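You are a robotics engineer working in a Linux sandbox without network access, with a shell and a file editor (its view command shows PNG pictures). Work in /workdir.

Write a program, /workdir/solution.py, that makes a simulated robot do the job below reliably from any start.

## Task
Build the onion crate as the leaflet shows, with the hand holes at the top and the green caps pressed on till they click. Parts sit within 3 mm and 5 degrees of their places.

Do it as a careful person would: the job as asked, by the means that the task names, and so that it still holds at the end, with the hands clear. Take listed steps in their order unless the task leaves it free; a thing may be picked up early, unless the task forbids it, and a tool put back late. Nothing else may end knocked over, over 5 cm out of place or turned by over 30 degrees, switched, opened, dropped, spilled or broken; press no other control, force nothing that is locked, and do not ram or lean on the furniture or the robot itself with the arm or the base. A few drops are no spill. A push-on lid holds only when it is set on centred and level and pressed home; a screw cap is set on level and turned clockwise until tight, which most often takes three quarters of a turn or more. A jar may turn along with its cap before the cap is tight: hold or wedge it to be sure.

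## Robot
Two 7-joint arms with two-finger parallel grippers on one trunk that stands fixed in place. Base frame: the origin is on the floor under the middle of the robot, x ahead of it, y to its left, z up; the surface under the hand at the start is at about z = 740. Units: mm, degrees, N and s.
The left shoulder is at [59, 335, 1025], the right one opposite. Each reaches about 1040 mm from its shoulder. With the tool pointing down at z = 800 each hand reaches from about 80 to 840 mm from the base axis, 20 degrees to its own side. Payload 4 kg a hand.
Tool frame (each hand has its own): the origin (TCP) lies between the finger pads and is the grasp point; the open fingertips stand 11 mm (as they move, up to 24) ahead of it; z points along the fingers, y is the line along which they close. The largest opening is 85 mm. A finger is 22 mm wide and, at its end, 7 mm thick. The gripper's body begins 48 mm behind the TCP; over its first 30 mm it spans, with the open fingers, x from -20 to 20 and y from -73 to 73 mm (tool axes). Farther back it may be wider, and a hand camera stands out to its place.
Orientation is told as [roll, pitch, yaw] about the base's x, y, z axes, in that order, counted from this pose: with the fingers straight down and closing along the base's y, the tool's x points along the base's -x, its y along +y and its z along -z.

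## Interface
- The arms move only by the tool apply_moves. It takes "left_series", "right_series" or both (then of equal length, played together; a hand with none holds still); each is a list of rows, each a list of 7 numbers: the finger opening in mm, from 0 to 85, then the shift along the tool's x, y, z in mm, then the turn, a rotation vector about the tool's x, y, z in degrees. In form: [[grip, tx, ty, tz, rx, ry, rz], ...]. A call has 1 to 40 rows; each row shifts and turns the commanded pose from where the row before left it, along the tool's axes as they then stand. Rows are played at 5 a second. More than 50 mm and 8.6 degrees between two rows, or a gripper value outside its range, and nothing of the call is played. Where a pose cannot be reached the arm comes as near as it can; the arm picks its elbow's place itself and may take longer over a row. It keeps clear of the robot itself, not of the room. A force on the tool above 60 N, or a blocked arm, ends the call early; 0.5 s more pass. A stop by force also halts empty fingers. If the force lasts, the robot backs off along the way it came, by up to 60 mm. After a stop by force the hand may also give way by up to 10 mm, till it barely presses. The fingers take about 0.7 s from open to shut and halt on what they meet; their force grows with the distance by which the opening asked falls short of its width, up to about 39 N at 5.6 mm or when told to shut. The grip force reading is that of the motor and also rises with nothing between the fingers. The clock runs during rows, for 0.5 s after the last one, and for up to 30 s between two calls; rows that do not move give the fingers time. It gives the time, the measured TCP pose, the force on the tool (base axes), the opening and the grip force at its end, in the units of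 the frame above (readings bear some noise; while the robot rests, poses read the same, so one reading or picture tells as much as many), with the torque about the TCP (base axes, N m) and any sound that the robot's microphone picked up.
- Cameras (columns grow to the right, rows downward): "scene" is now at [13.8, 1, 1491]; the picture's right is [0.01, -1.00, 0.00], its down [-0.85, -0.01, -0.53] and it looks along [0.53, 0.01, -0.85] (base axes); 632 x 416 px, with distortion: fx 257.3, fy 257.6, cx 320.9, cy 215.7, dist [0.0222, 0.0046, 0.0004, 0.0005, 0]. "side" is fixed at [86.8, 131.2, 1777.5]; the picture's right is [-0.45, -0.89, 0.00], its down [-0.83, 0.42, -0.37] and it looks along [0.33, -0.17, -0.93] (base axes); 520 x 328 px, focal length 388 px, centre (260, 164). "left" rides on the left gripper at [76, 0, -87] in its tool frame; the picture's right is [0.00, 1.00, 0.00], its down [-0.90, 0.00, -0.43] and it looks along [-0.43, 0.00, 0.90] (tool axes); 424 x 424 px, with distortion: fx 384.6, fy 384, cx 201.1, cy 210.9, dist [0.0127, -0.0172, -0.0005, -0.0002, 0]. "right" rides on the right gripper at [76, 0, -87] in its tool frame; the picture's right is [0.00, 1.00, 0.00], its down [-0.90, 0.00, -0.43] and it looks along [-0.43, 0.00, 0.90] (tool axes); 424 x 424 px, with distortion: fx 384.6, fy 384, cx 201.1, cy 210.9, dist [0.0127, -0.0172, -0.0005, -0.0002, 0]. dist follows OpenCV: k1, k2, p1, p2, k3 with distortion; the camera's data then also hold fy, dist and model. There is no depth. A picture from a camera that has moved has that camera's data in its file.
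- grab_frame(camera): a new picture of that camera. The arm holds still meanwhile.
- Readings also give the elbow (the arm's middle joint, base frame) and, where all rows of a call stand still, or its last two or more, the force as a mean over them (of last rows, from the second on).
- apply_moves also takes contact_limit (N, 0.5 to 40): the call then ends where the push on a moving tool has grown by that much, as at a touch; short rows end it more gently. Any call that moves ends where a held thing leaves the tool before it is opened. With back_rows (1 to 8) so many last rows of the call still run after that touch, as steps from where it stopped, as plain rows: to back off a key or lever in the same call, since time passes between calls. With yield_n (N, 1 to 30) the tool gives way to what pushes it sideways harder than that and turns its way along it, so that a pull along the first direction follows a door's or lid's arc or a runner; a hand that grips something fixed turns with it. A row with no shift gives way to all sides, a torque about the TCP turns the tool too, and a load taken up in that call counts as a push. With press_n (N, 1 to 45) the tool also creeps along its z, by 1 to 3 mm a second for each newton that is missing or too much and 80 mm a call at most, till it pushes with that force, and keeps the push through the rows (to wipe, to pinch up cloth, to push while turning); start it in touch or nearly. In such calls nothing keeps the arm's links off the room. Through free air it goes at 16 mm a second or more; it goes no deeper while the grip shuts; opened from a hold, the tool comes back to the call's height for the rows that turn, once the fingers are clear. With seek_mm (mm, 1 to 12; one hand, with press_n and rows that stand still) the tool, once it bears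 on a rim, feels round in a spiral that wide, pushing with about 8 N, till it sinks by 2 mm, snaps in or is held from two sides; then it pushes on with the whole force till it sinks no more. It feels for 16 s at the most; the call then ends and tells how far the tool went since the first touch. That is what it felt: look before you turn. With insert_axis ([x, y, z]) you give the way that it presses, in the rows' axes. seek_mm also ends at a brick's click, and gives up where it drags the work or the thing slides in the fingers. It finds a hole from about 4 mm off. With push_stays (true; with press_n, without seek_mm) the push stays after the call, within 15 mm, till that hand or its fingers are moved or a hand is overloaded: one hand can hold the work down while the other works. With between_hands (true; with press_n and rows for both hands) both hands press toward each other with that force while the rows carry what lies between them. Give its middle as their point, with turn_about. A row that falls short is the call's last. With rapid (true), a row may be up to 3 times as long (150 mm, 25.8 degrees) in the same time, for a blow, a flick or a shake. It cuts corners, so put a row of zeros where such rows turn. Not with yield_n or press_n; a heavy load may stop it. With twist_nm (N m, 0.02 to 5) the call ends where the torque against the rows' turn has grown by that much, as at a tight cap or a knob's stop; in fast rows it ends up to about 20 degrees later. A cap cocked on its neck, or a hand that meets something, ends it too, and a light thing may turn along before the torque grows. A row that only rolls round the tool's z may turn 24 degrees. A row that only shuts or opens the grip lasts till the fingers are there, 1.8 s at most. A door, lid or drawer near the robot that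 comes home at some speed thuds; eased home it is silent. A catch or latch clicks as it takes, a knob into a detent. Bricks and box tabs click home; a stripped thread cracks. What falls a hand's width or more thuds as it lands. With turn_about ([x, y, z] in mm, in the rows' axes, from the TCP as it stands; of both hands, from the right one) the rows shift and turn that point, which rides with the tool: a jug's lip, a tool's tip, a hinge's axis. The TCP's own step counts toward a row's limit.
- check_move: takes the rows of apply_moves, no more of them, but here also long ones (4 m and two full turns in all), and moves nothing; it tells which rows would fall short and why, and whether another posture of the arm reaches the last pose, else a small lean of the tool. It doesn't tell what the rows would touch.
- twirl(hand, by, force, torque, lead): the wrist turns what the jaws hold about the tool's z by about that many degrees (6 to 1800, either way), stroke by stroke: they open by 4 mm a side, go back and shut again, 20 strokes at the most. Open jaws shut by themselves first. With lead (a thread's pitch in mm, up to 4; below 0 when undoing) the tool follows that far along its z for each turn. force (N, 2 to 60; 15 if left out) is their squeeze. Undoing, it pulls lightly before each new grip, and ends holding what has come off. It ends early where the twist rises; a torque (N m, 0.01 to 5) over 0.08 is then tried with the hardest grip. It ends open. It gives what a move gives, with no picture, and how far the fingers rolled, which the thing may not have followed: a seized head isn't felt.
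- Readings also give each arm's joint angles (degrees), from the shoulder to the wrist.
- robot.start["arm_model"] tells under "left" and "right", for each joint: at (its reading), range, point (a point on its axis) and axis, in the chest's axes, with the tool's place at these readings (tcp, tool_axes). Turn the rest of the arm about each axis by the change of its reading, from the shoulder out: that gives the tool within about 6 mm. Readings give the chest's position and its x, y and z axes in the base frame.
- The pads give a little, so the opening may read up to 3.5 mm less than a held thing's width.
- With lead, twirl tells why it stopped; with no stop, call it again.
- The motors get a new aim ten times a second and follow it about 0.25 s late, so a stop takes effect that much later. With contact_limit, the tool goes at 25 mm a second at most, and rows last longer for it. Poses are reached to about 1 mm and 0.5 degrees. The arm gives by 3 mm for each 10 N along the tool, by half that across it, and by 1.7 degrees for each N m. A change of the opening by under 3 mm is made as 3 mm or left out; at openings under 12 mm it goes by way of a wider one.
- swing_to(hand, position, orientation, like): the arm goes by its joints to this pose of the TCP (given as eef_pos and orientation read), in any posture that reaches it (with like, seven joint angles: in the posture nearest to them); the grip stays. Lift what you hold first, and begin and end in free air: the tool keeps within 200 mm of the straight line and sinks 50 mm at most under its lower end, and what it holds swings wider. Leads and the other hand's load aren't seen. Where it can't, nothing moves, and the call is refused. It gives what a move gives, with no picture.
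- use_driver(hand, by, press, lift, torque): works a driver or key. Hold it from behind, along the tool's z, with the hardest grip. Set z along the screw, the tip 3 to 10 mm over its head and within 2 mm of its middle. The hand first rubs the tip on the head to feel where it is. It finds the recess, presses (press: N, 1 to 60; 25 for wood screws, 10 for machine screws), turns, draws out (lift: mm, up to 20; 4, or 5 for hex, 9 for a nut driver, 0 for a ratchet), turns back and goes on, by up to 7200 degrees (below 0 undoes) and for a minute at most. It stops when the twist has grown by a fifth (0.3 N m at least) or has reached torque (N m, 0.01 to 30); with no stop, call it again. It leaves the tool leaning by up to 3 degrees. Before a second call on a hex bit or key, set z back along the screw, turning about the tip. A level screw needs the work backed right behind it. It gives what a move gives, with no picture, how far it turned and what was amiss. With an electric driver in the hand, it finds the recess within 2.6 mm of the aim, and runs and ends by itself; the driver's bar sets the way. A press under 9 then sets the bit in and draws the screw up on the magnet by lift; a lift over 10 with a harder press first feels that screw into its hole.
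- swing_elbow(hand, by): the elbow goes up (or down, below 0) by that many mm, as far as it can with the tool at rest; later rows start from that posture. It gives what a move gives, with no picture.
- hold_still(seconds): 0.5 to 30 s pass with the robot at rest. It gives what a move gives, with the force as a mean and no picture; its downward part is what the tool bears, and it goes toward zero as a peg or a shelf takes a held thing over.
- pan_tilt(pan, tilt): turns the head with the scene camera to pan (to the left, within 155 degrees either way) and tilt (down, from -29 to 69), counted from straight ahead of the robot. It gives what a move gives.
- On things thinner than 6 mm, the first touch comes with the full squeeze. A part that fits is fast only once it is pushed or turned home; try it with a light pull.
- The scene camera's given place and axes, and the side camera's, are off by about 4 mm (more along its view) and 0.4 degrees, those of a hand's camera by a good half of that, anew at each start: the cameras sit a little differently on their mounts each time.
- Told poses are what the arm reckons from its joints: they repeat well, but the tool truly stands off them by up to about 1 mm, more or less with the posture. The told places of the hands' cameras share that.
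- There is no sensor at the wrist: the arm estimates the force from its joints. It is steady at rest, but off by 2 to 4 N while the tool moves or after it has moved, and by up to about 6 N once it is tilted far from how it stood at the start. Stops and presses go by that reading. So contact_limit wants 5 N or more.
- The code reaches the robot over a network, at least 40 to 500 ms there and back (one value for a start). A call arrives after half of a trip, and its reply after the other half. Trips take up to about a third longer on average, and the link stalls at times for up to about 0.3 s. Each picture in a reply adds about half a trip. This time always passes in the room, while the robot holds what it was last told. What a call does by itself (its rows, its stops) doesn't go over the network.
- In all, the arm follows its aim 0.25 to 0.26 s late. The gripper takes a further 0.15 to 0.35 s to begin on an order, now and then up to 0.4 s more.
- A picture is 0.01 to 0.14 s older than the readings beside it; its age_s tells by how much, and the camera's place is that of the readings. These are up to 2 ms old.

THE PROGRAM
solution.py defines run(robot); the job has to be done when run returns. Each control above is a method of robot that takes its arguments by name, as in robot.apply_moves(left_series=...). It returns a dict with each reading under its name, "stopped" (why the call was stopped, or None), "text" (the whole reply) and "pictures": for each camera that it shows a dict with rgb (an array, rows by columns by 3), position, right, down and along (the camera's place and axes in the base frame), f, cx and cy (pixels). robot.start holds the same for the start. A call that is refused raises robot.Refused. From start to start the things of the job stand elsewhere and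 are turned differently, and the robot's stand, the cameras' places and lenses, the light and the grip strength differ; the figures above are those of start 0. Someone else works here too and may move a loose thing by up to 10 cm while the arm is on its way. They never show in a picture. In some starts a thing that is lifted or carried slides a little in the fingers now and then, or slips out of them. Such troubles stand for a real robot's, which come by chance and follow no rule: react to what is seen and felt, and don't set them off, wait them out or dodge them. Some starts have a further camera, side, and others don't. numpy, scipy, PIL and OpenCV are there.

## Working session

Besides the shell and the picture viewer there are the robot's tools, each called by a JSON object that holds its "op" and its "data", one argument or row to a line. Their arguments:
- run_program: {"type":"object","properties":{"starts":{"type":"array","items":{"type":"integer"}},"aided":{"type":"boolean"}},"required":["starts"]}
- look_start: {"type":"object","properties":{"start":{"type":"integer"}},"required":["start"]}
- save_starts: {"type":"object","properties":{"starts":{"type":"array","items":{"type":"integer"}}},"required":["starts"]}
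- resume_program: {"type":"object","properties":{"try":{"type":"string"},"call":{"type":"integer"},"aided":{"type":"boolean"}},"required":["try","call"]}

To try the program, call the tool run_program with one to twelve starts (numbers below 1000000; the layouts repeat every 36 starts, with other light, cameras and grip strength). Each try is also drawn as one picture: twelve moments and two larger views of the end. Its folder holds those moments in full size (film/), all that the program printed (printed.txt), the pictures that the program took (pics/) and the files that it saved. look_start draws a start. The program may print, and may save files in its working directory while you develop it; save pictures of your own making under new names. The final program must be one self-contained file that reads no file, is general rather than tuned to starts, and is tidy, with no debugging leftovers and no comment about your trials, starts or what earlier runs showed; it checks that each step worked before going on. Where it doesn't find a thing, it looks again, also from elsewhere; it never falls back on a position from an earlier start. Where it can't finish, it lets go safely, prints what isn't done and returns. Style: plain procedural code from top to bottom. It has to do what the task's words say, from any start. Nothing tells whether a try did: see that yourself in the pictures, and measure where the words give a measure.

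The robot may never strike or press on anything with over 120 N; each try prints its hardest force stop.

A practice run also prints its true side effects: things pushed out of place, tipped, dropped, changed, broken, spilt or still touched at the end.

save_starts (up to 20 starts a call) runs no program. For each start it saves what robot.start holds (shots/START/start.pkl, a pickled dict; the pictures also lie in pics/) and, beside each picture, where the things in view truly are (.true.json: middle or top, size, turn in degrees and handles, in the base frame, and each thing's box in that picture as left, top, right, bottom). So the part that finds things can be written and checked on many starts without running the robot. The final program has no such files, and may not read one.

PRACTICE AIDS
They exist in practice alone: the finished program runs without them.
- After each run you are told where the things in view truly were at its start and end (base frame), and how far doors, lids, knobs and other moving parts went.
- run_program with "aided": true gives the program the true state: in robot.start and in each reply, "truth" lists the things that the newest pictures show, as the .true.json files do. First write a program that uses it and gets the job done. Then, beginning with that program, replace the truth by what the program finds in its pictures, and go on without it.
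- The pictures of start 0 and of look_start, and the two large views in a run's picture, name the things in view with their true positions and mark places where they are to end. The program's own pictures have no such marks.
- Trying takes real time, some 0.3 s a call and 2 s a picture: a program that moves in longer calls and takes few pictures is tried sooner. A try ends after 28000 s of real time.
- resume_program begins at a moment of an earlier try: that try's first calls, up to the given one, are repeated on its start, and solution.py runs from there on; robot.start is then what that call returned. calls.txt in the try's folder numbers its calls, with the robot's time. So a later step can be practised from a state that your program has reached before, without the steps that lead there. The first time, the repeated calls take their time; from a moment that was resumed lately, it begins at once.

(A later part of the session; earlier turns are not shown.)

```bash
cd /workdir && sed -n 1300,1720p solution.py
```

```text
    return travel(hand, hover)


def can_carry(hand, way):
    put = way["goal"] @ way["grasp"]
    return can_reach(hand, [way["pick"]] + thinned(over_the_top(hand, way["pick"], put, way["points"], way["part"])) + [put])


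def confirm_place(hand, part, span):
    """See that a part lies where it is thought to, and place it exactly. Returns the tool's true pose."""
    view = look(hand)
    turn = 0 if part["kind"] == "cap" else 1
    found = locate([view], [part], frame(middle_of(part)), (2, 2, 0.02, 0.1, 0.1, turn),
                   (span, span, 0, 0, 0, 5 * turn), 0.8)
    if found < (0.35 if part["kind"] == "cap" else 0.55):
        lose(part)
        raise Setback(f"the {part['kind']} is not where it was")
    return view["tool"]


def grip_part(hand, way):
    """Look at a part from just above it, then go round it and shut the fingers."""
    part, how = way["part"], way["how"]
    job[hand].update(grip=min(how["gap"] + 14, 85), gap=how["gap"], width=how["width"])
    if not move(hand, [backed_off(way["pick"], 45)], rest=3):
        raise Setback(f"the hand did not get to the {part['kind']}")
    tool = confirm_place(hand, part, 8)
    pick = steer(hand, tool, part["pose"] @ way["grasp"])
    job[hand]["grip"] = how["gap"]
    move(hand, [backed_off(pick, 42)], rest=3)
    arrived = move(hand, [pick], contact_limit=10)
    if not arrived and norm((job[hand]["aim"] - pick)[:3, 3]) < 4:
        arrived = move(hand, [backed_off(job[hand]["aim"], 1)])
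    if arrived:
        set_grip(hand, 0)
    if how.get("any width"):
        job[hand]["width"] = max(opening(hand), 7)
    if not arrived or not is_holding(hand):
        let_go(hand)
        lose(part)
        raise Setback(f"the fingers did not close on the {part['kind']}")


def note_grip(hand, part, grasp, origin):
    job[hand].update({"holds": part, "as gripped": inv(grasp), "in hand": inv(grasp), "origin": origin})


def take(hand, way):
    """Grip a part and lift it out of its place. A cap's seat in the fingers shows best while it still stands."""
    part, grasp = way["part"], way["grasp"]
    grip_part(hand, way)
    if part["kind"] == "cap":
        view = look(hand)
        part["pose"] = shifted(part["pose"], -view["tool"][:3, 1] * apply(inv(view["tool"]), middle_of(part))[1])
        fit([view], [body([part], frame(middle_of(part)), (0.5, 0.5, 0, 0, 0, 0))], reaches=(4, 3, 2.5))
        grasp = inv(part["pose"]) @ view["tool"]
    note_grip(hand, part, grasp, part["pose"])
    move_by(hand, UP * 24, stride=8)


def push_down(hand, distance, force):
    """Move down till the push has grown by this force, and tell how far the tool truly went."""
    before = measured(hand)
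    arrived = move_by(hand, -UP * distance, stride=5 if distance > 35 else 2, rest=1, contact_limit=force)
    return before[2, 3] - measured(hand)[2, 3]


def let_go(hand):
    """Open the fingers a little, and go straight up."""
    job[hand]["holds"] = None
    set_grip(hand, job[hand]["gap"])
    move(hand, [backed_off(job[hand]["aim"], 42)], stride=14)
    job[hand]["grip"] = 60
    rise(hand)


def put_back(hand):
    """Set what is left in the fingers down where it came from; it has to be looked for again."""
    part = job[hand]["holds"]
    part["pose"] = measured(hand) @ job[hand]["in hand"]
    if opening(hand) > 2.5:
        job[hand]["width"] = opening(hand)
        travel(hand, raised(job[hand]["origin"] @ inv(job[hand]["in hand"]), underside(hand)), rest=2)
        part["pose"] = job[hand]["origin"]
        push_down(hand, (job[hand]["aim"] @ job[hand]["in hand"])[2, 3] - part["pose"][2, 3] + 3, 7)
    let_go(hand)
    lose(part)


# ---------------------------------------------------------------- putting a part in

def crate_body(across=3.0, turn=1.0):
    return body(crate_parts(), job["board"]["pose"], (across, across, 0, 0, 0, turn))


def watcher_body(view):
    """The two arms don't quite agree on where things are, so the idle hand's picture may shift a little."""
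    return body([view], shifted(job["board"]["pose"], UP * 50), (1.5, 1.5, 0.7, 0.15, 0.15, 0.2))


def seated(seat):
    return job["board"]["pose"] @ seat


def watch(hand, slot, others, aside=0):
    """Bring the idle hand's camera to where it sees a part go in, across the crate's corner."""
    board = job["board"]["pose"]
    target = apply(seated(slot["seats"][0]), SHAPES[slot["kind"]]["middle"]) + UP * slot["entry"] * 0.7

    def misfit(sight):
        x, y, z = sight @ board[:3, :3]
        wanted = {"end board": 30, "slat": 60, "rail": 60}.get(slot["kind"], 45) + aside
        across, down = np.degrees(np.arctan2(abs(y), abs(x))), np.degrees(np.arcsin(-z))
        return ((across - wanted) / 40) ** 2 + ((down - 28) / 25) ** 2 + max(SIDE[hand] * sight[1] + 0.3, 0)

    job[hand]["grip"] = 85
    return go_to_view(hand, target, 340, misfit, others)


def look_at_crate(hand):
    """Pictures from both hands, with the crate placed anew in them; none if it is no longer there."""
    views = [look(hand), look(OTHER[hand])]
    if job[hand]["holds"] is not None:
        job[hand]["holds"]["pose"] = views[0]["tool"] @ job[hand]["in hand"]
    crate, watcher, results = crate_body(), watcher_body(views[1]), []
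    for span in (0, 4, 12):
        move_body(crate, np.zeros(6))
        move_body(watcher, np.zeros(6))
        if span:
            search(views[:1], crate, (span, span, 0, 0, 0, span / 4), 2)
        move_body(watcher, -best_step(views[1:], crate_parts(), watcher["about"], (7, 7, 0, 0, 0, 0), 2))
        fit(views, [crate, watcher], reaches=(3, 2.5, 2.5))
        results.append((share_found(crate_parts()) - span / 300, crate["step"], watcher["step"]))
        if results[-1][0] > 0.82:
            break
    share, crate_step, watcher_step = max(results, key=lambda result: result[0])
    move_body(crate, crate_step * (share > 0.55))
    move_body(watcher, watcher_step)
    return views if share > 0.55 else []


def locate_in_fingers(hand, views):
    """Find the held part in pictures, the hand's own first; it may have slid or turned between the pads.
    Returns a body for fitting it further."""
    part, tool = job[hand]["holds"], views[0]["tool"]
    y, up = tool[:3, 1], between_fingers(tool[:3, 1])
    about = from_axes(apply(tool, (0, 0, 5)), [np.cross(y, up), y, up])
    spread, spans, moves = (1.5, 0.6, 1.5, 0.2, 1.5, 0.2), (10, 0, 30, 0, 14, 0), (1, 0, 1, 0, 1, 0)
    if part["kind"] == "cap":
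        spread, spans, moves = (0.1, 0.3, 1.5, 0, 0, 0), (0, 0, 8, 0, 0, 0), 0
    slide = step_of(job[hand]["in hand"] @ inv(job[hand]["as gripped"])) * moves
    part["pose"] = stepped(tool, slide) @ job[hand]["as gripped"]
    locate(views, [part], about, spread, spans)
    return body([part], about, np.array(spread) * (1, 1, 1, 0.5, 1, 0.5))


def locate_over_crate(hand):
    """Measure where the held part is against the crate. Returns the tool's true pose, or None."""
    part, views = job[hand]["holds"], look_at_crate(hand)
    if not views:
        return None
    held = locate_in_fingers(hand, views)
    fit(views, [crate_body(1, 0.3), watcher_body(views[1]), held], reaches=(2.5, 2.5))
    job[hand]["in hand"] = inv(views[0]["tool"]) @ part["pose"]
    return views[0]["tool"]


def offsets(part, pose):
    """How far the part stands sideways, and how high, at its worst, from where it would be at that pose."""
    form = SHAPES[part["kind"]]
    points = np.array([(0, 0, 0), form["middle"]]) if part["kind"] == "cap" else box_corners(form["bounds"])
    off = apply(part["pose"], points) - apply(pose, points)
    return norm(off[:, :2], axis=1).max(), off[:, 2].max()


def has_room_at(hand, seat):
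    """Whether the fingers stay clear of everything till the held part is all but home."""
    put = shifted(seated(seat) @ inv(job[hand]["in hand"]), 1.5 * UP)
    return clearance(put, opening(hand), others_than(job[hand]["holds"])) > 0


def line_up(hand, slot, seat):
    """Bring the held part just over its seat, correcting by the pictures till it is true."""
    part = job[hand]["holds"]
    for attempt in range(6):
        tool = locate_over_crate(hand)
        if tool is None:
            return False
        wanted = shifted(seated(seat), UP * (slot["entry"] + 4))
        aside, above = offsets(part, wanted)
        if above < 8 and aside < 0.55 + 0.2 * attempt:
            return True
        if not has_room_at(hand, seat):
            return False
        aim = steer(hand, tool, wanted @ inv(job[hand]["in hand"]), 0.65 if aside < 2 and above < 8 else 1.0)
        move(hand, [shifted(aim, UP * max(job[hand]["aim"][2, 3] - aim[2, 3], 6))], stride=20)
        move(hand, [aim], stride=20, rest=2, contact_limit=12)
    return False


def lower(hand, slot, seat):
    """Lower the held part, looking again where it may have caught. Returns whether it went in.
    A slat or a cap that has caught would only turn in the fingers, so it isn't pushed on."""
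    part = job[hand]["holds"]
    short = offsets(part, seated(seat))[1]
    for most, force in {"slat": [(14, 8), (150, 8), (150, 16)], "cap": [(150, 7)]}.get(part["kind"], [(150, 8), (150, 16)]):
        short -= push_down(hand, min(short + force / 3, most), force)
        if short < (6 if part["kind"] == "cap" else 4):
            return True
        if force > 8 or part["kind"] != "post":
            if locate_over_crate(hand) is None:
                return False
            aside, short = offsets(part, seated(seat))
            if short < 4 or short > slot["entry"] - 3 or aside > 4:
                return short < 4 and aside < 4
    return False


def insert(hand, slot, seat):
    """Line the held part up and lower it into its seat, anew if it catches. Returns whether it went in."""
    part, bias = job[hand]["holds"], np.zeros(3)
    for side in (1, -1, 0):
        if not line_up(hand, slot, shifted(seat, bias)):
            return False
        if lower(hand, slot, seat):
            return True
        drift = apply(inv(job["board"]["pose"]), part["pose"][:3, 3]) - seat[:3, 3]
        bias = np.clip(bias - 0.7 * drift, -1, 1) * (1, 1, 0)
        if part["kind"] == "cap":
            bias = 1.5 * side * np.cross(job[hand]["aim"][:3, 1], UP) @ job["board"]["pose"][:3, :3]
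        lowest = apply(part["pose"], SHAPES[part["kind"]]["outline"])[:, 2].min()
        clear = apply(seated(seat), SHAPES[part["kind"]]["outline"])[:, 2].min() + slot["entry"] + 6
        move_by(hand, UP * max(clear - lowest, 4), stride=10)
    return False


def press(hand, force):
    """Push down firmly, then ease off."""
    aim = job[hand]["aim"]
    went = push_down(hand, 0.8 * force, force)
    move(hand, [shifted(aim, UP * (1.5 - went))], stride=5)


def has_clicked():
    return "snap" in job["heard"] or "click" in job["heard"]


def choose_seat(hand, slots):
    """The best of these slots, and its seat, for the held part as it now sits in the fingers."""
    part, choices = job[hand]["holds"], []
    for slot in slots:
        for seat in slot["seats"]:
            put = seated(seat) @ inv(job[hand]["in hand"])
            strain = reach_strain(hand, put, underside(hand))
            if strain < 1 and put[2, 2] < -0.3 and has_room_at(hand, seat):
                choices.append((strain - put[2, 2], slot, seat))
    if not choices:
        raise Setback(f"the {part['kind']} cannot be put in as it sits in the fingers")
    return min(choices, key=lambda choice: choice[0])[1:]


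def put_in(hand, slots, slot=None, seat=None):
    """Put the held part into a slot, or else into the best of these. Returns the slot."""
    part = job[hand]["holds"]
    job["heard"] = ""
    for aside in (0, -25, 25, -10):
        if seat is None:
            park(hand)
            find_crate(OTHER[hand])
            slot, seat = choose_seat(hand, slots)
            put = seated(seat) @ inv(job[hand]["in hand"])
            watch(OTHER[hand], slot, [put, raised(put, underside(hand))], aside)
        above = raised(seated(seat) @ inv(job[hand]["in hand"]), underside(hand))
        if travel(hand, above, rest=2) and insert(hand, slot, seat):
            for force in (28, 38) if part["kind"] == "cap" else (14,):
                if not has_clicked() or part["kind"] != "cap":
                    press(hand, force)
            let_go(hand)
            confirm_seated(hand, part, seat)
            return slot
        seat = None
    raise Setback(f"the {part['kind']} would not go in")


def confirm_seated(hand, part, seat):
    """See that a part that was let go sits home, and press it down if it stands proud. A cap has to click."""
    is_cap = part["kind"] == "cap"
    for attempt in range(4):
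        part["pose"] = seated(seat)
        if is_cap and has_clicked():
            return part.update(placed=True)
        views = look_at_crate(hand)
        if not views:
            break
        part["pose"] = seated(seat)
        found = locate(views, [part], part["pose"], (1, 1, 2) + (0.05 if is_cap else 0.7,) * 3, (2, 2, 14, 0, 0, 0), 0.75)
        tell_which_way_round(views, part, -10 if part.get("stray") else 10)
        aside, above = offsets(part, seated(seat))
        is_there = found > 0.35 and aside < 2.5 and abs(above) < 4.5 if is_cap else found > 0.5 and aside < 6
        if is_there and not is_cap and above < 2.2:
            return part.update(placed=True, pose=seated(seat))
        if not is_there or attempt == 3:
            break
        tap_down(hand, part, 40 if is_cap else 22)
    lose(part)
    raise Setback(f"the {part['kind']} is not in its seat")


def touching_poses(hand, point, things):
    """Poses in which the shut fingertips touch a point and none of these things, the easiest first."""
    poses = [tool_pose(point, yaw, (0, lean)) @ frame((11 * np.sign(lean), 0, -fingertip(0)))
             for yaw in range(0, 360, 30) for lean in range(-45, 46, 15)]
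    poses = [pose for pose in poses if posture(hand, pose)["strain"] < 1 and clearance(pose, 0, things) > 0]
    return sorted(poses, key=lambda pose: posture(hand, pose)["strain"] + 10 * pose[2, 2])


def touch(hand, pose):
    """Bring the shut fingertips down on what lies at a pose."""
    job[hand].update(grip=0, gap=0)
    if not travel(hand, shifted(pose, UP * 25), rest=3):
        return False
    move(hand, [steer(hand, look(hand)["tool"], shifted(pose, UP * 20))], rest=2)
    return push_down(hand, 50, 7) < 45


def tap_down(hand, part, force):
    """Press on a part's top with the shut fingertips. Returns whether they got there."""
    top = apply(part["pose"], (0, 0, SHAPES[part["kind"]]["bounds"][:, 5].max()))
    touched = any(touch(hand, pose) for pose in touching_poses(hand, top, others_than(part))[:3])
    if touched:
        press(hand, force)
    let_go(hand)
    return touched


# ---------------------------------------------------------------- turning a cap the right way up

def cap_goals(tilts):
    """Goals for setting a cap down on the empty post rack, between its holes, at one of these tilts.
    A lying cap is to point to the right, from where the hand can lean best."""
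    spots = apply(job["right mat"]["pose"], [(0, y, 17) for y in (-64, 0, 64)])

    def goals(part, grasp):
        spin = level(0, 0, 0, np.degrees(np.arctan2(grasp[0, 1], grasp[1, 1] + 1e-6)))
        turns = [(tilt, frame(turn=(0, sign * tilt, 0)) @ spin @ frame(-SHAPES["cap"]["middle"]))
                 for tilt in tilts for sign in (1, -1)]
        for tilt, turned in turns if tilts[0] or abs(grasp[2, 1]) < 0.2 else ():
            lean = angle_between((turned @ grasp)[:3, 2], -UP)
            heights = apply(turned @ grasp, box_corners(hand_boxes(36)))[:, 2]
            height = max(13, 2 - heights[:8].min(), -14 - heights.min())
            for spot, yaw in itertools.product(spots, range(0, 360, 30)) if lean < 62 and height < 19 else ():
                goal = level(*(spot + UP * height), yaw) @ turned
                misfit = (angle_between(goal[:3, 2] * (1, 1, 0), (0.6, -1, 0)) / 20) ** 2 if tilts[0] else (tilt / 15) ** 2
                yield misfit + (lean / 30) ** 2 + (height - 13) / 5, goal

    return goals


def turn_cap(cap):
    """Set a cap down upright, or else so that it can be turned upright next time. Returns whether that was tried."""
    for tilts in ((0, 12, 24), (106,), (90, 135, 180)):
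        for hand in ("right", "left"):
            for way in ways_to_carry(hand, [cap], cap_goals(tilts)):
                park(OTHER[hand])
                if hover_over(hand, way) and can_carry(hand, way):
                    take(hand, way)
                    travel(hand, shifted(way["goal"] @ way["grasp"], UP * 8))
                    push_down(hand, 10, 6)
                    let_go(hand)
                    cap.update(pose=way["goal"], seen=False)
                    return True
    return False


# ---------------------------------------------------------------- passing a part from hand to hand

def leaving_room(part, grasp):
    """As a goal, the place where a part lies; with a cost for gripping it where the other hand should."""
    _, x, z = min(GRIPS[part["kind"]][0]["points"])
    return [(3 * max(1 - norm(grasp[[0, 2], 3] - (x, z)) / 45, 0), part["pose"])]


def ways_to_take_over(hand, given, slots):
    """The ways for a hand to grip a part that the other holds as given, and to put it into a slot."""
    SHAPES["hand"] = fixture(*np.vstack([hand_boxes(given["how"][key]) for key in ("width", "gap")]) + (-4, 4) * 3)
    ways = []
    for seat in (seated(seat) for slot in slots for seat in slot["seats"]):
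        giver = new_part("hand", seat @ given["grasp"])
        job["things"].append(giver)
        ways += ways_to_carry(hand, [new_part(given["part"]["kind"], seat)], lambda part, grasp: [(0, seat)], 2)
        forget(giver)
    return sorted(ways, key=lambda way: way["cost"])


def meeting_pose(hand, given, taken):
    """The best pose in the air for passing a part on from this hand to the other; or None."""
    taker, choices = OTHER[hand], []
    leans, corners = range(-60, 61, 20), box_corners(hand_boxes(60))
    for x, z, yaw, lean_x, lean_y in itertools.product((350, 450), (240, 300), range(0, 360, 30), leans, leans):
        tool = tool_pose((x, 0, TABLE + z), yaw, (lean_x, lean_y))
        other = tool @ inv(given["grasp"]) @ taken["grasp"]
        steepness, facing = max(tool[2, 2], other[2, 2]), SIDE[hand] * (other - tool)[1, 2]
        if steepness < -0.45 and facing > 0.8 and apply(tool, given["points"])[:, 2].min() > SAFE_HEIGHT:
            strain = max(posture(hand, tool)["strain"], posture(taker, other)["strain"],
                         posture(taker, other @ frame(-Z * 90))["strain"])
            if strain < 0.7:
                choices.append((3 * strain + steepness - facing, other))
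    for _, other in sorted(choices, key=lambda choice: choice[0])[:8]:
        waiting = other @ frame(-Z * 90)
        leeway = [pose @ frame(turn=turn) for pose in (waiting, other) for turn in (5 * X, 5 * Y, -5 * X, -5 * Y)]
        if can_reach(taker, thinned(over_the_top(taker, job[taker]["aim"], waiting, corners)) + leeway):
            return other @ inv(taken["grasp"])
    return None


def hand_over(hand, taken, meeting):
    """Hold a part out in the air, let the other hand grip it, and let go."""
    taker, part, how = OTHER[hand], job[hand]["holds"], taken["how"]
    job[taker].update(grip=how["gap"] + 14, gap=how["gap"], width=how["width"])
    if not travel(hand, meeting @ inv(job[hand]["in hand"]), rest=3):
        raise Setback(f"the {part['kind']} could not be held out")
```

```bash
cd /workdir && sed -n 1720,1935p solution.py
```

```text
        raise Setback(f"the {part['kind']} could not be held out")
    own = look(hand)
    locate_in_fingers(hand, [own])
    job[hand]["in hand"] = inv(own["tool"]) @ part["pose"]
    waiting = part["pose"] @ taken["grasp"] @ frame(-Z * 90)
    gripped = travel(taker, waiting) and move(taker, [waiting @ frame(Z * 40)], rest=3)
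    if gripped:
        view = look(taker)
        found = locate([view], [part], frame(middle_of(part)), (2, 2, 2, 0.5, 0.5, 0.5), (6, 6, 6, 0, 0, 0), 0.8)
        gripped = found > 0.5 and move(taker, [steer(taker, view["tool"], part["pose"] @ taken["grasp"])], contact_limit=10)
    if not (gripped and set_grip(taker, 0) and is_holding(taker)):
        withdraw(taker)
        raise Setback(f"the {part['kind']} could not be passed on")
    note_grip(taker, part, taken["grasp"], part["home"])
    withdraw(hand)


def withdraw(hand):
    """Open the fingers and draw them back along their length, then go to the side."""
    job[hand]["holds"] = None
    set_grip(hand, job[hand]["gap"] + 2)
    move(hand, [job[hand]["aim"] @ frame(-Z * 90)], stride=15)
    park(hand)


# ---------------------------------------------------------------- bringing a part into the open

def pinch_across(part):
    """A grip that closes level on the edges of a slat or a rail, however that has rolled."""
    form, turn = SHAPES[part["kind"]], part["pose"][:3, :3]
    across = unit(np.cross(UP, turn[:, 0])) @ turn
    width, height = np.ptp(form["wire"] @ np.c_[across, np.cross(X, across)], axis=0)
    points = either_side(form["middle"][2], *np.linspace(0, form["outline"][:, 0].max() - 10, 5))
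    how = grip([across], width, width + 6, points, height / 2 - 1, np.arange(0, height / 2 + 3, 3))
    return {**how, "any width": True}


def pinch_round(cap):
    """A grip that closes level on a cap, however that lies."""
    axes = [level(0, 0, 0, yaw)[:3, 0] @ cap["pose"][:3, :3] for yaw in range(0, 180, 15)]
    return {**grip(axes, 26, 35, [(0, 0, 11.5)], 7, (0, 2, 4, 6), (0, 4, -4)), "any width": True}


def free_spots(cap):
    """Goals for a cap as it lies: the middle of the room in front of the post rack, or of the left mat."""
    others = [middle_of(other) for other in loose("cap") if other is not cap]
    spots = apply(job["right mat"]["pose"], [(-70, y, 13) for y in (0, -45, 45, -90, 90)])
    spots = [spot for spot in spots if all(norm(spot - other) > 50 for other in others)][:1]
    places = [(0, spot) for spot in spots] + [(3, apply(job["left mat"]["pose"], (80, 0, 13)))]
    goals = [(cost, level(*spot, yaw) @ shifted(cap["pose"], -middle_of(cap))) for cost, spot in places for yaw in (0, 90, 180, 270)]
    return lambda part, grasp: goals


def free_lanes(part, grasp):
    """As goals, the free places between the slats' pegs and on the post rack, for a part rolled as it is held."""
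    form, roll = SHAPES[part["kind"]], np.degrees(np.arctan2(-grasp[2, 1], grasp[1, 1]))
    lanes = [job["left mat"]["pose"] @ level(80, 0, 0), job["right mat"]["pose"] @ level(0, 0, 17, 90)]
    for lane, yaw, flip in itertools.product(lanes, (0, 180), (0, 180)):
        rolled = level(0, 0, 0, yaw) @ frame(turn=(roll + flip, 0, 0)) @ frame(-form["middle"])
        goal = lane @ shifted(rolled, -UP * apply(rolled, form["outline"])[:, 2].min())
        if (goal @ grasp)[2, 2] < 0 and not is_inside(
                new_part(part["kind"], goal), [thing for thing in others_than(part) if "mat" not in thing["kind"]], -5):
            yield 0, goal


def lay_in_the_open(part):
    """Pinch a slat, a rail or a cap as it lies and lay it down where there is room. Returns whether that was tried."""
    if part["kind"] in ("post", "end board"):
        return False
    goals, how = (free_spots(part), pinch_round(part)) if part["kind"] == "cap" else (free_lanes, pinch_across(part))
    for hand in (USUAL_HAND[part["kind"]], OTHER[USUAL_HAND[part["kind"]]]):
        for way in ways_to_carry(hand, [part], goals, 3, [how]):
            park(OTHER[hand])
            if hover_over(hand, way) and can_carry(hand, way):
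                grip_part(hand, way)
                note_grip(hand, part, way["grasp"], way["goal"])
                job[hand]["gap"] = 50
                move_by(hand, UP * 24, stride=8)
                put_back(hand)
                return True
    return False


def shifts_into_the_open(hand, part):
    """The level shifts that a part is free to make; first those after which it can be gripped best."""
    wire = apply(part["pose"], SHAPES[part["kind"]]["wire"]) + 2 * UP
    others, choices = others_than(part), []
    for yaw in range(0, 360, 30):
        for distance in range(15, 121, 15):
            shift = level(0, 0, 0, yaw)[:3, 0] * distance
            if (wire + shift)[:, 0].min() < front_edge() - 60 or any(distance_to_boxes(
                    apply(inv(thing["pose"]), wire + shift), SHAPES[thing["kind"]]["boxes"] + (1, -1) * 3) == 0 for thing in others):
                break
            if distance % 30 == 0 or distance == 15:
                pose, part["pose"] = part["pose"], shifted(part["pose"], shift)
                ways = ways_to_carry(hand, [part], lambda moved, grasp: [(0, moved["pose"])], 6)
                part["pose"] = pose
                costs = [way["cost"] for way in ways] + [30] * (6 - len(ways))
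                choices.append((np.mean(costs) + abs(distance - 90) / 50, shift))
    return [shift for _, shift in sorted(choices, key=lambda choice: choice[0])]


def ways_to_slide(hand, part):
    """Where the shut fingertips may touch down to slide a part into the open, as (pose, lift, shift).
    They stand behind it and push, or else they lie on its top and drag it."""
    wire, middle = apply(part["pose"], SHAPES[part["kind"]]["wire"]), middle_of(part)
    shifts, touches = shifts_into_the_open(hand, part)[:8], []
    for shift in shifts:
        behind, aside = (middle - wire) @ unit(shift), (middle - wire) @ np.cross(unit(shift), UP)
        reach = behind[np.abs(aside) < 16].max()
        for floor in (2, 10):
            point = np.r_[(middle - (reach + 15) * unit(shift))[:2], wire[:, 2].min() + floor]
            touches.append((point, job["things"], 2, shift + 7 * unit(shift)))
    top = np.ptp(SHAPES[part["kind"]]["wire"], axis=0).min() / 2 * UP
    touches += [(apply(part["pose"], (x, 0, z)) + top, others_than(part), -2.5, shift)
                for shift in shifts for _, x, z in sorted(GRIPS[part["kind"]][part["kind"] == "end board"]["points"])]
    for point, things, lift, shift in touches:
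        for pose in touching_poses(hand, point, things):
            path = [shifted(pose, shift * t) for t in (0.25, 0.5, 0.75, 1)]
            if all(clearance(step, 0, others_than(part)) > 0 and posture(hand, step)["strain"] < 1 for step in path):
                yield pose, lift, shift
                break


def slide_into_the_open(part):
    """Slide a part that can't be gripped to a better place, each time in another way. Returns whether that was tried."""
    hand = "left" if middle_of(part)[1] > 0 else "right"
    ways = list(itertools.islice(ways_to_slide(hand, part), 2 * part.get("slides", 0) + 1))
    if not ways:
        return False
    pose, lift, shift = ways[-1]
    part["slides"] = part.get("slides", 0) + 1
    park(OTHER[hand])
    if touch(hand, pose):
        move_by(hand, lift * UP, rest=2)
        move_by(hand, shift, stride=5, contact_limit=18)
    let_go(hand)
    lose(part)
    return True


def make_ready(part):
    """Turn, lift or slide a part that can't be put in from how it lies. Returns whether anything was tried."""
    return part["kind"] == "cap" and turn_cap(part) or lay_in_the_open(part) or slide_into_the_open(part)


# ---------------------------------------------------------------- keeping the crate within reach

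def front_edge():
    """How near the robot there surely is table: as near as both mats come."""
    return max(apply(job[mat]["pose"], SHAPES[mat]["wire"])[:, 0].min() for mat in ("left mat", "right mat"))


def overreach(board):
    """By how much the crate's seats lie farther out than the hands work well."""
    corners = apply(board, [(x, y, 0) for x, y in CORNERS]) - job["right"]["shoulder"]
    sides = apply(board, [(0, 65, 0), (0, -65, 0)]) - job["left"]["shoulder"]
    return max(norm(corners[:, :2], axis=1).max() - 745, norm(sides[:, :2], axis=1).max() - 650)


def nearer_place():
    """The smallest shift of the board, clear of everything else, that brings it within reach."""
    board = job["board"]["pose"]
    others = [thing for thing in job["things"] if not is_among(thing, crate_parts())]
    wires = [apply(thing["pose"], SHAPES[thing["kind"]]["wire"]) * (1, 1, 0) + UP * (board[2, 3] - 1) for thing in others]

    def room(shift):
        back = inv(shifted(board, shift))
        return np.array([distance_to_boxes(apply(back, wire), SHAPES["board"]["boxes"]) for wire in wires])

    least = np.clip(room(np.zeros(3)) - 1, 0, [28 if thing["kind"] == "cap" else 12 for thing in others])
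    shifts = [np.array([x, y, 0.0]) for x in range(-220, 1, 10) for y in range(-100, 101, 10)]
    for shift in sorted(shifts, key=lambda s: 10 * max(overreach(shifted(board, s)), 0) + norm(s)):
        on_table = apply(shifted(board, shift), SHAPES["board"]["wire"])[:, 0].min() > front_edge()
        if on_table and all((room(shift * t) > least).all() for t in (1, 0.75, 0.5, 0.25)):
            return shift
    return np.zeros(3)


def draw_crate_nearer():
    """Slide the crate nearer by a post or an end board that already stands in it."""
    shift = nearer_place()
    handles = [part for part in crate_parts() if part["kind"] in ("post", "end board")]
    for way in ways_to_carry("right", handles if norm(shift) > 15 else [],
                             lambda part, grasp: [(0, shifted(part["pose"], shift))], 3):
        park("left")
        if hover_over("right", way) and can_reach("right", [way["pick"], shifted(way["pick"], shift)]):
            pose = way["part"]["pose"]
            grip_part("right", way)
            way["part"]["pose"], before = pose, measured("right")
            move_by("right", shift - UP, stride=6)
            for part in crate_parts():
                part["pose"] = shifted(part["pose"], (measured("right") - before)[:3, 3] * (1, 1, 0))
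            let_go("right")
            park("right")
            find_crate("left")
            return


def find_crate(hand):
    """Place the crate exactly from above; if it isn't there, search for it from farther up."""
    job[hand]["grip"] = 85
    for distance, span, turn, enough in ((360, 24, 5, 0.62), (480, 130, 45, 0.55), (360, 24, 5, 0.52),
                                         (520, 200, 90, 0.5), (360, 24, 5, 0.45)):
        go_to_view(hand, middle_of(job["board"]), distance, lambda sight: (1 + sight[2]) * 6)
        view = look(hand)
        crate = crate_body(200, 90)
        search([view], crate, (span, span, 0, 0, 0, turn), 5.0)
        search([view], crate, (8, 8, 0, 0, 0, 2), 2.0)
        fit([view], [crate], reaches=(4, 3, 2.5, 2.5))
        if share_found(crate_parts()) < enough:
            move_body(crate, np.zeros(6))
        elif span < 50:
            return
    raise Setback("the crate was not found")
```

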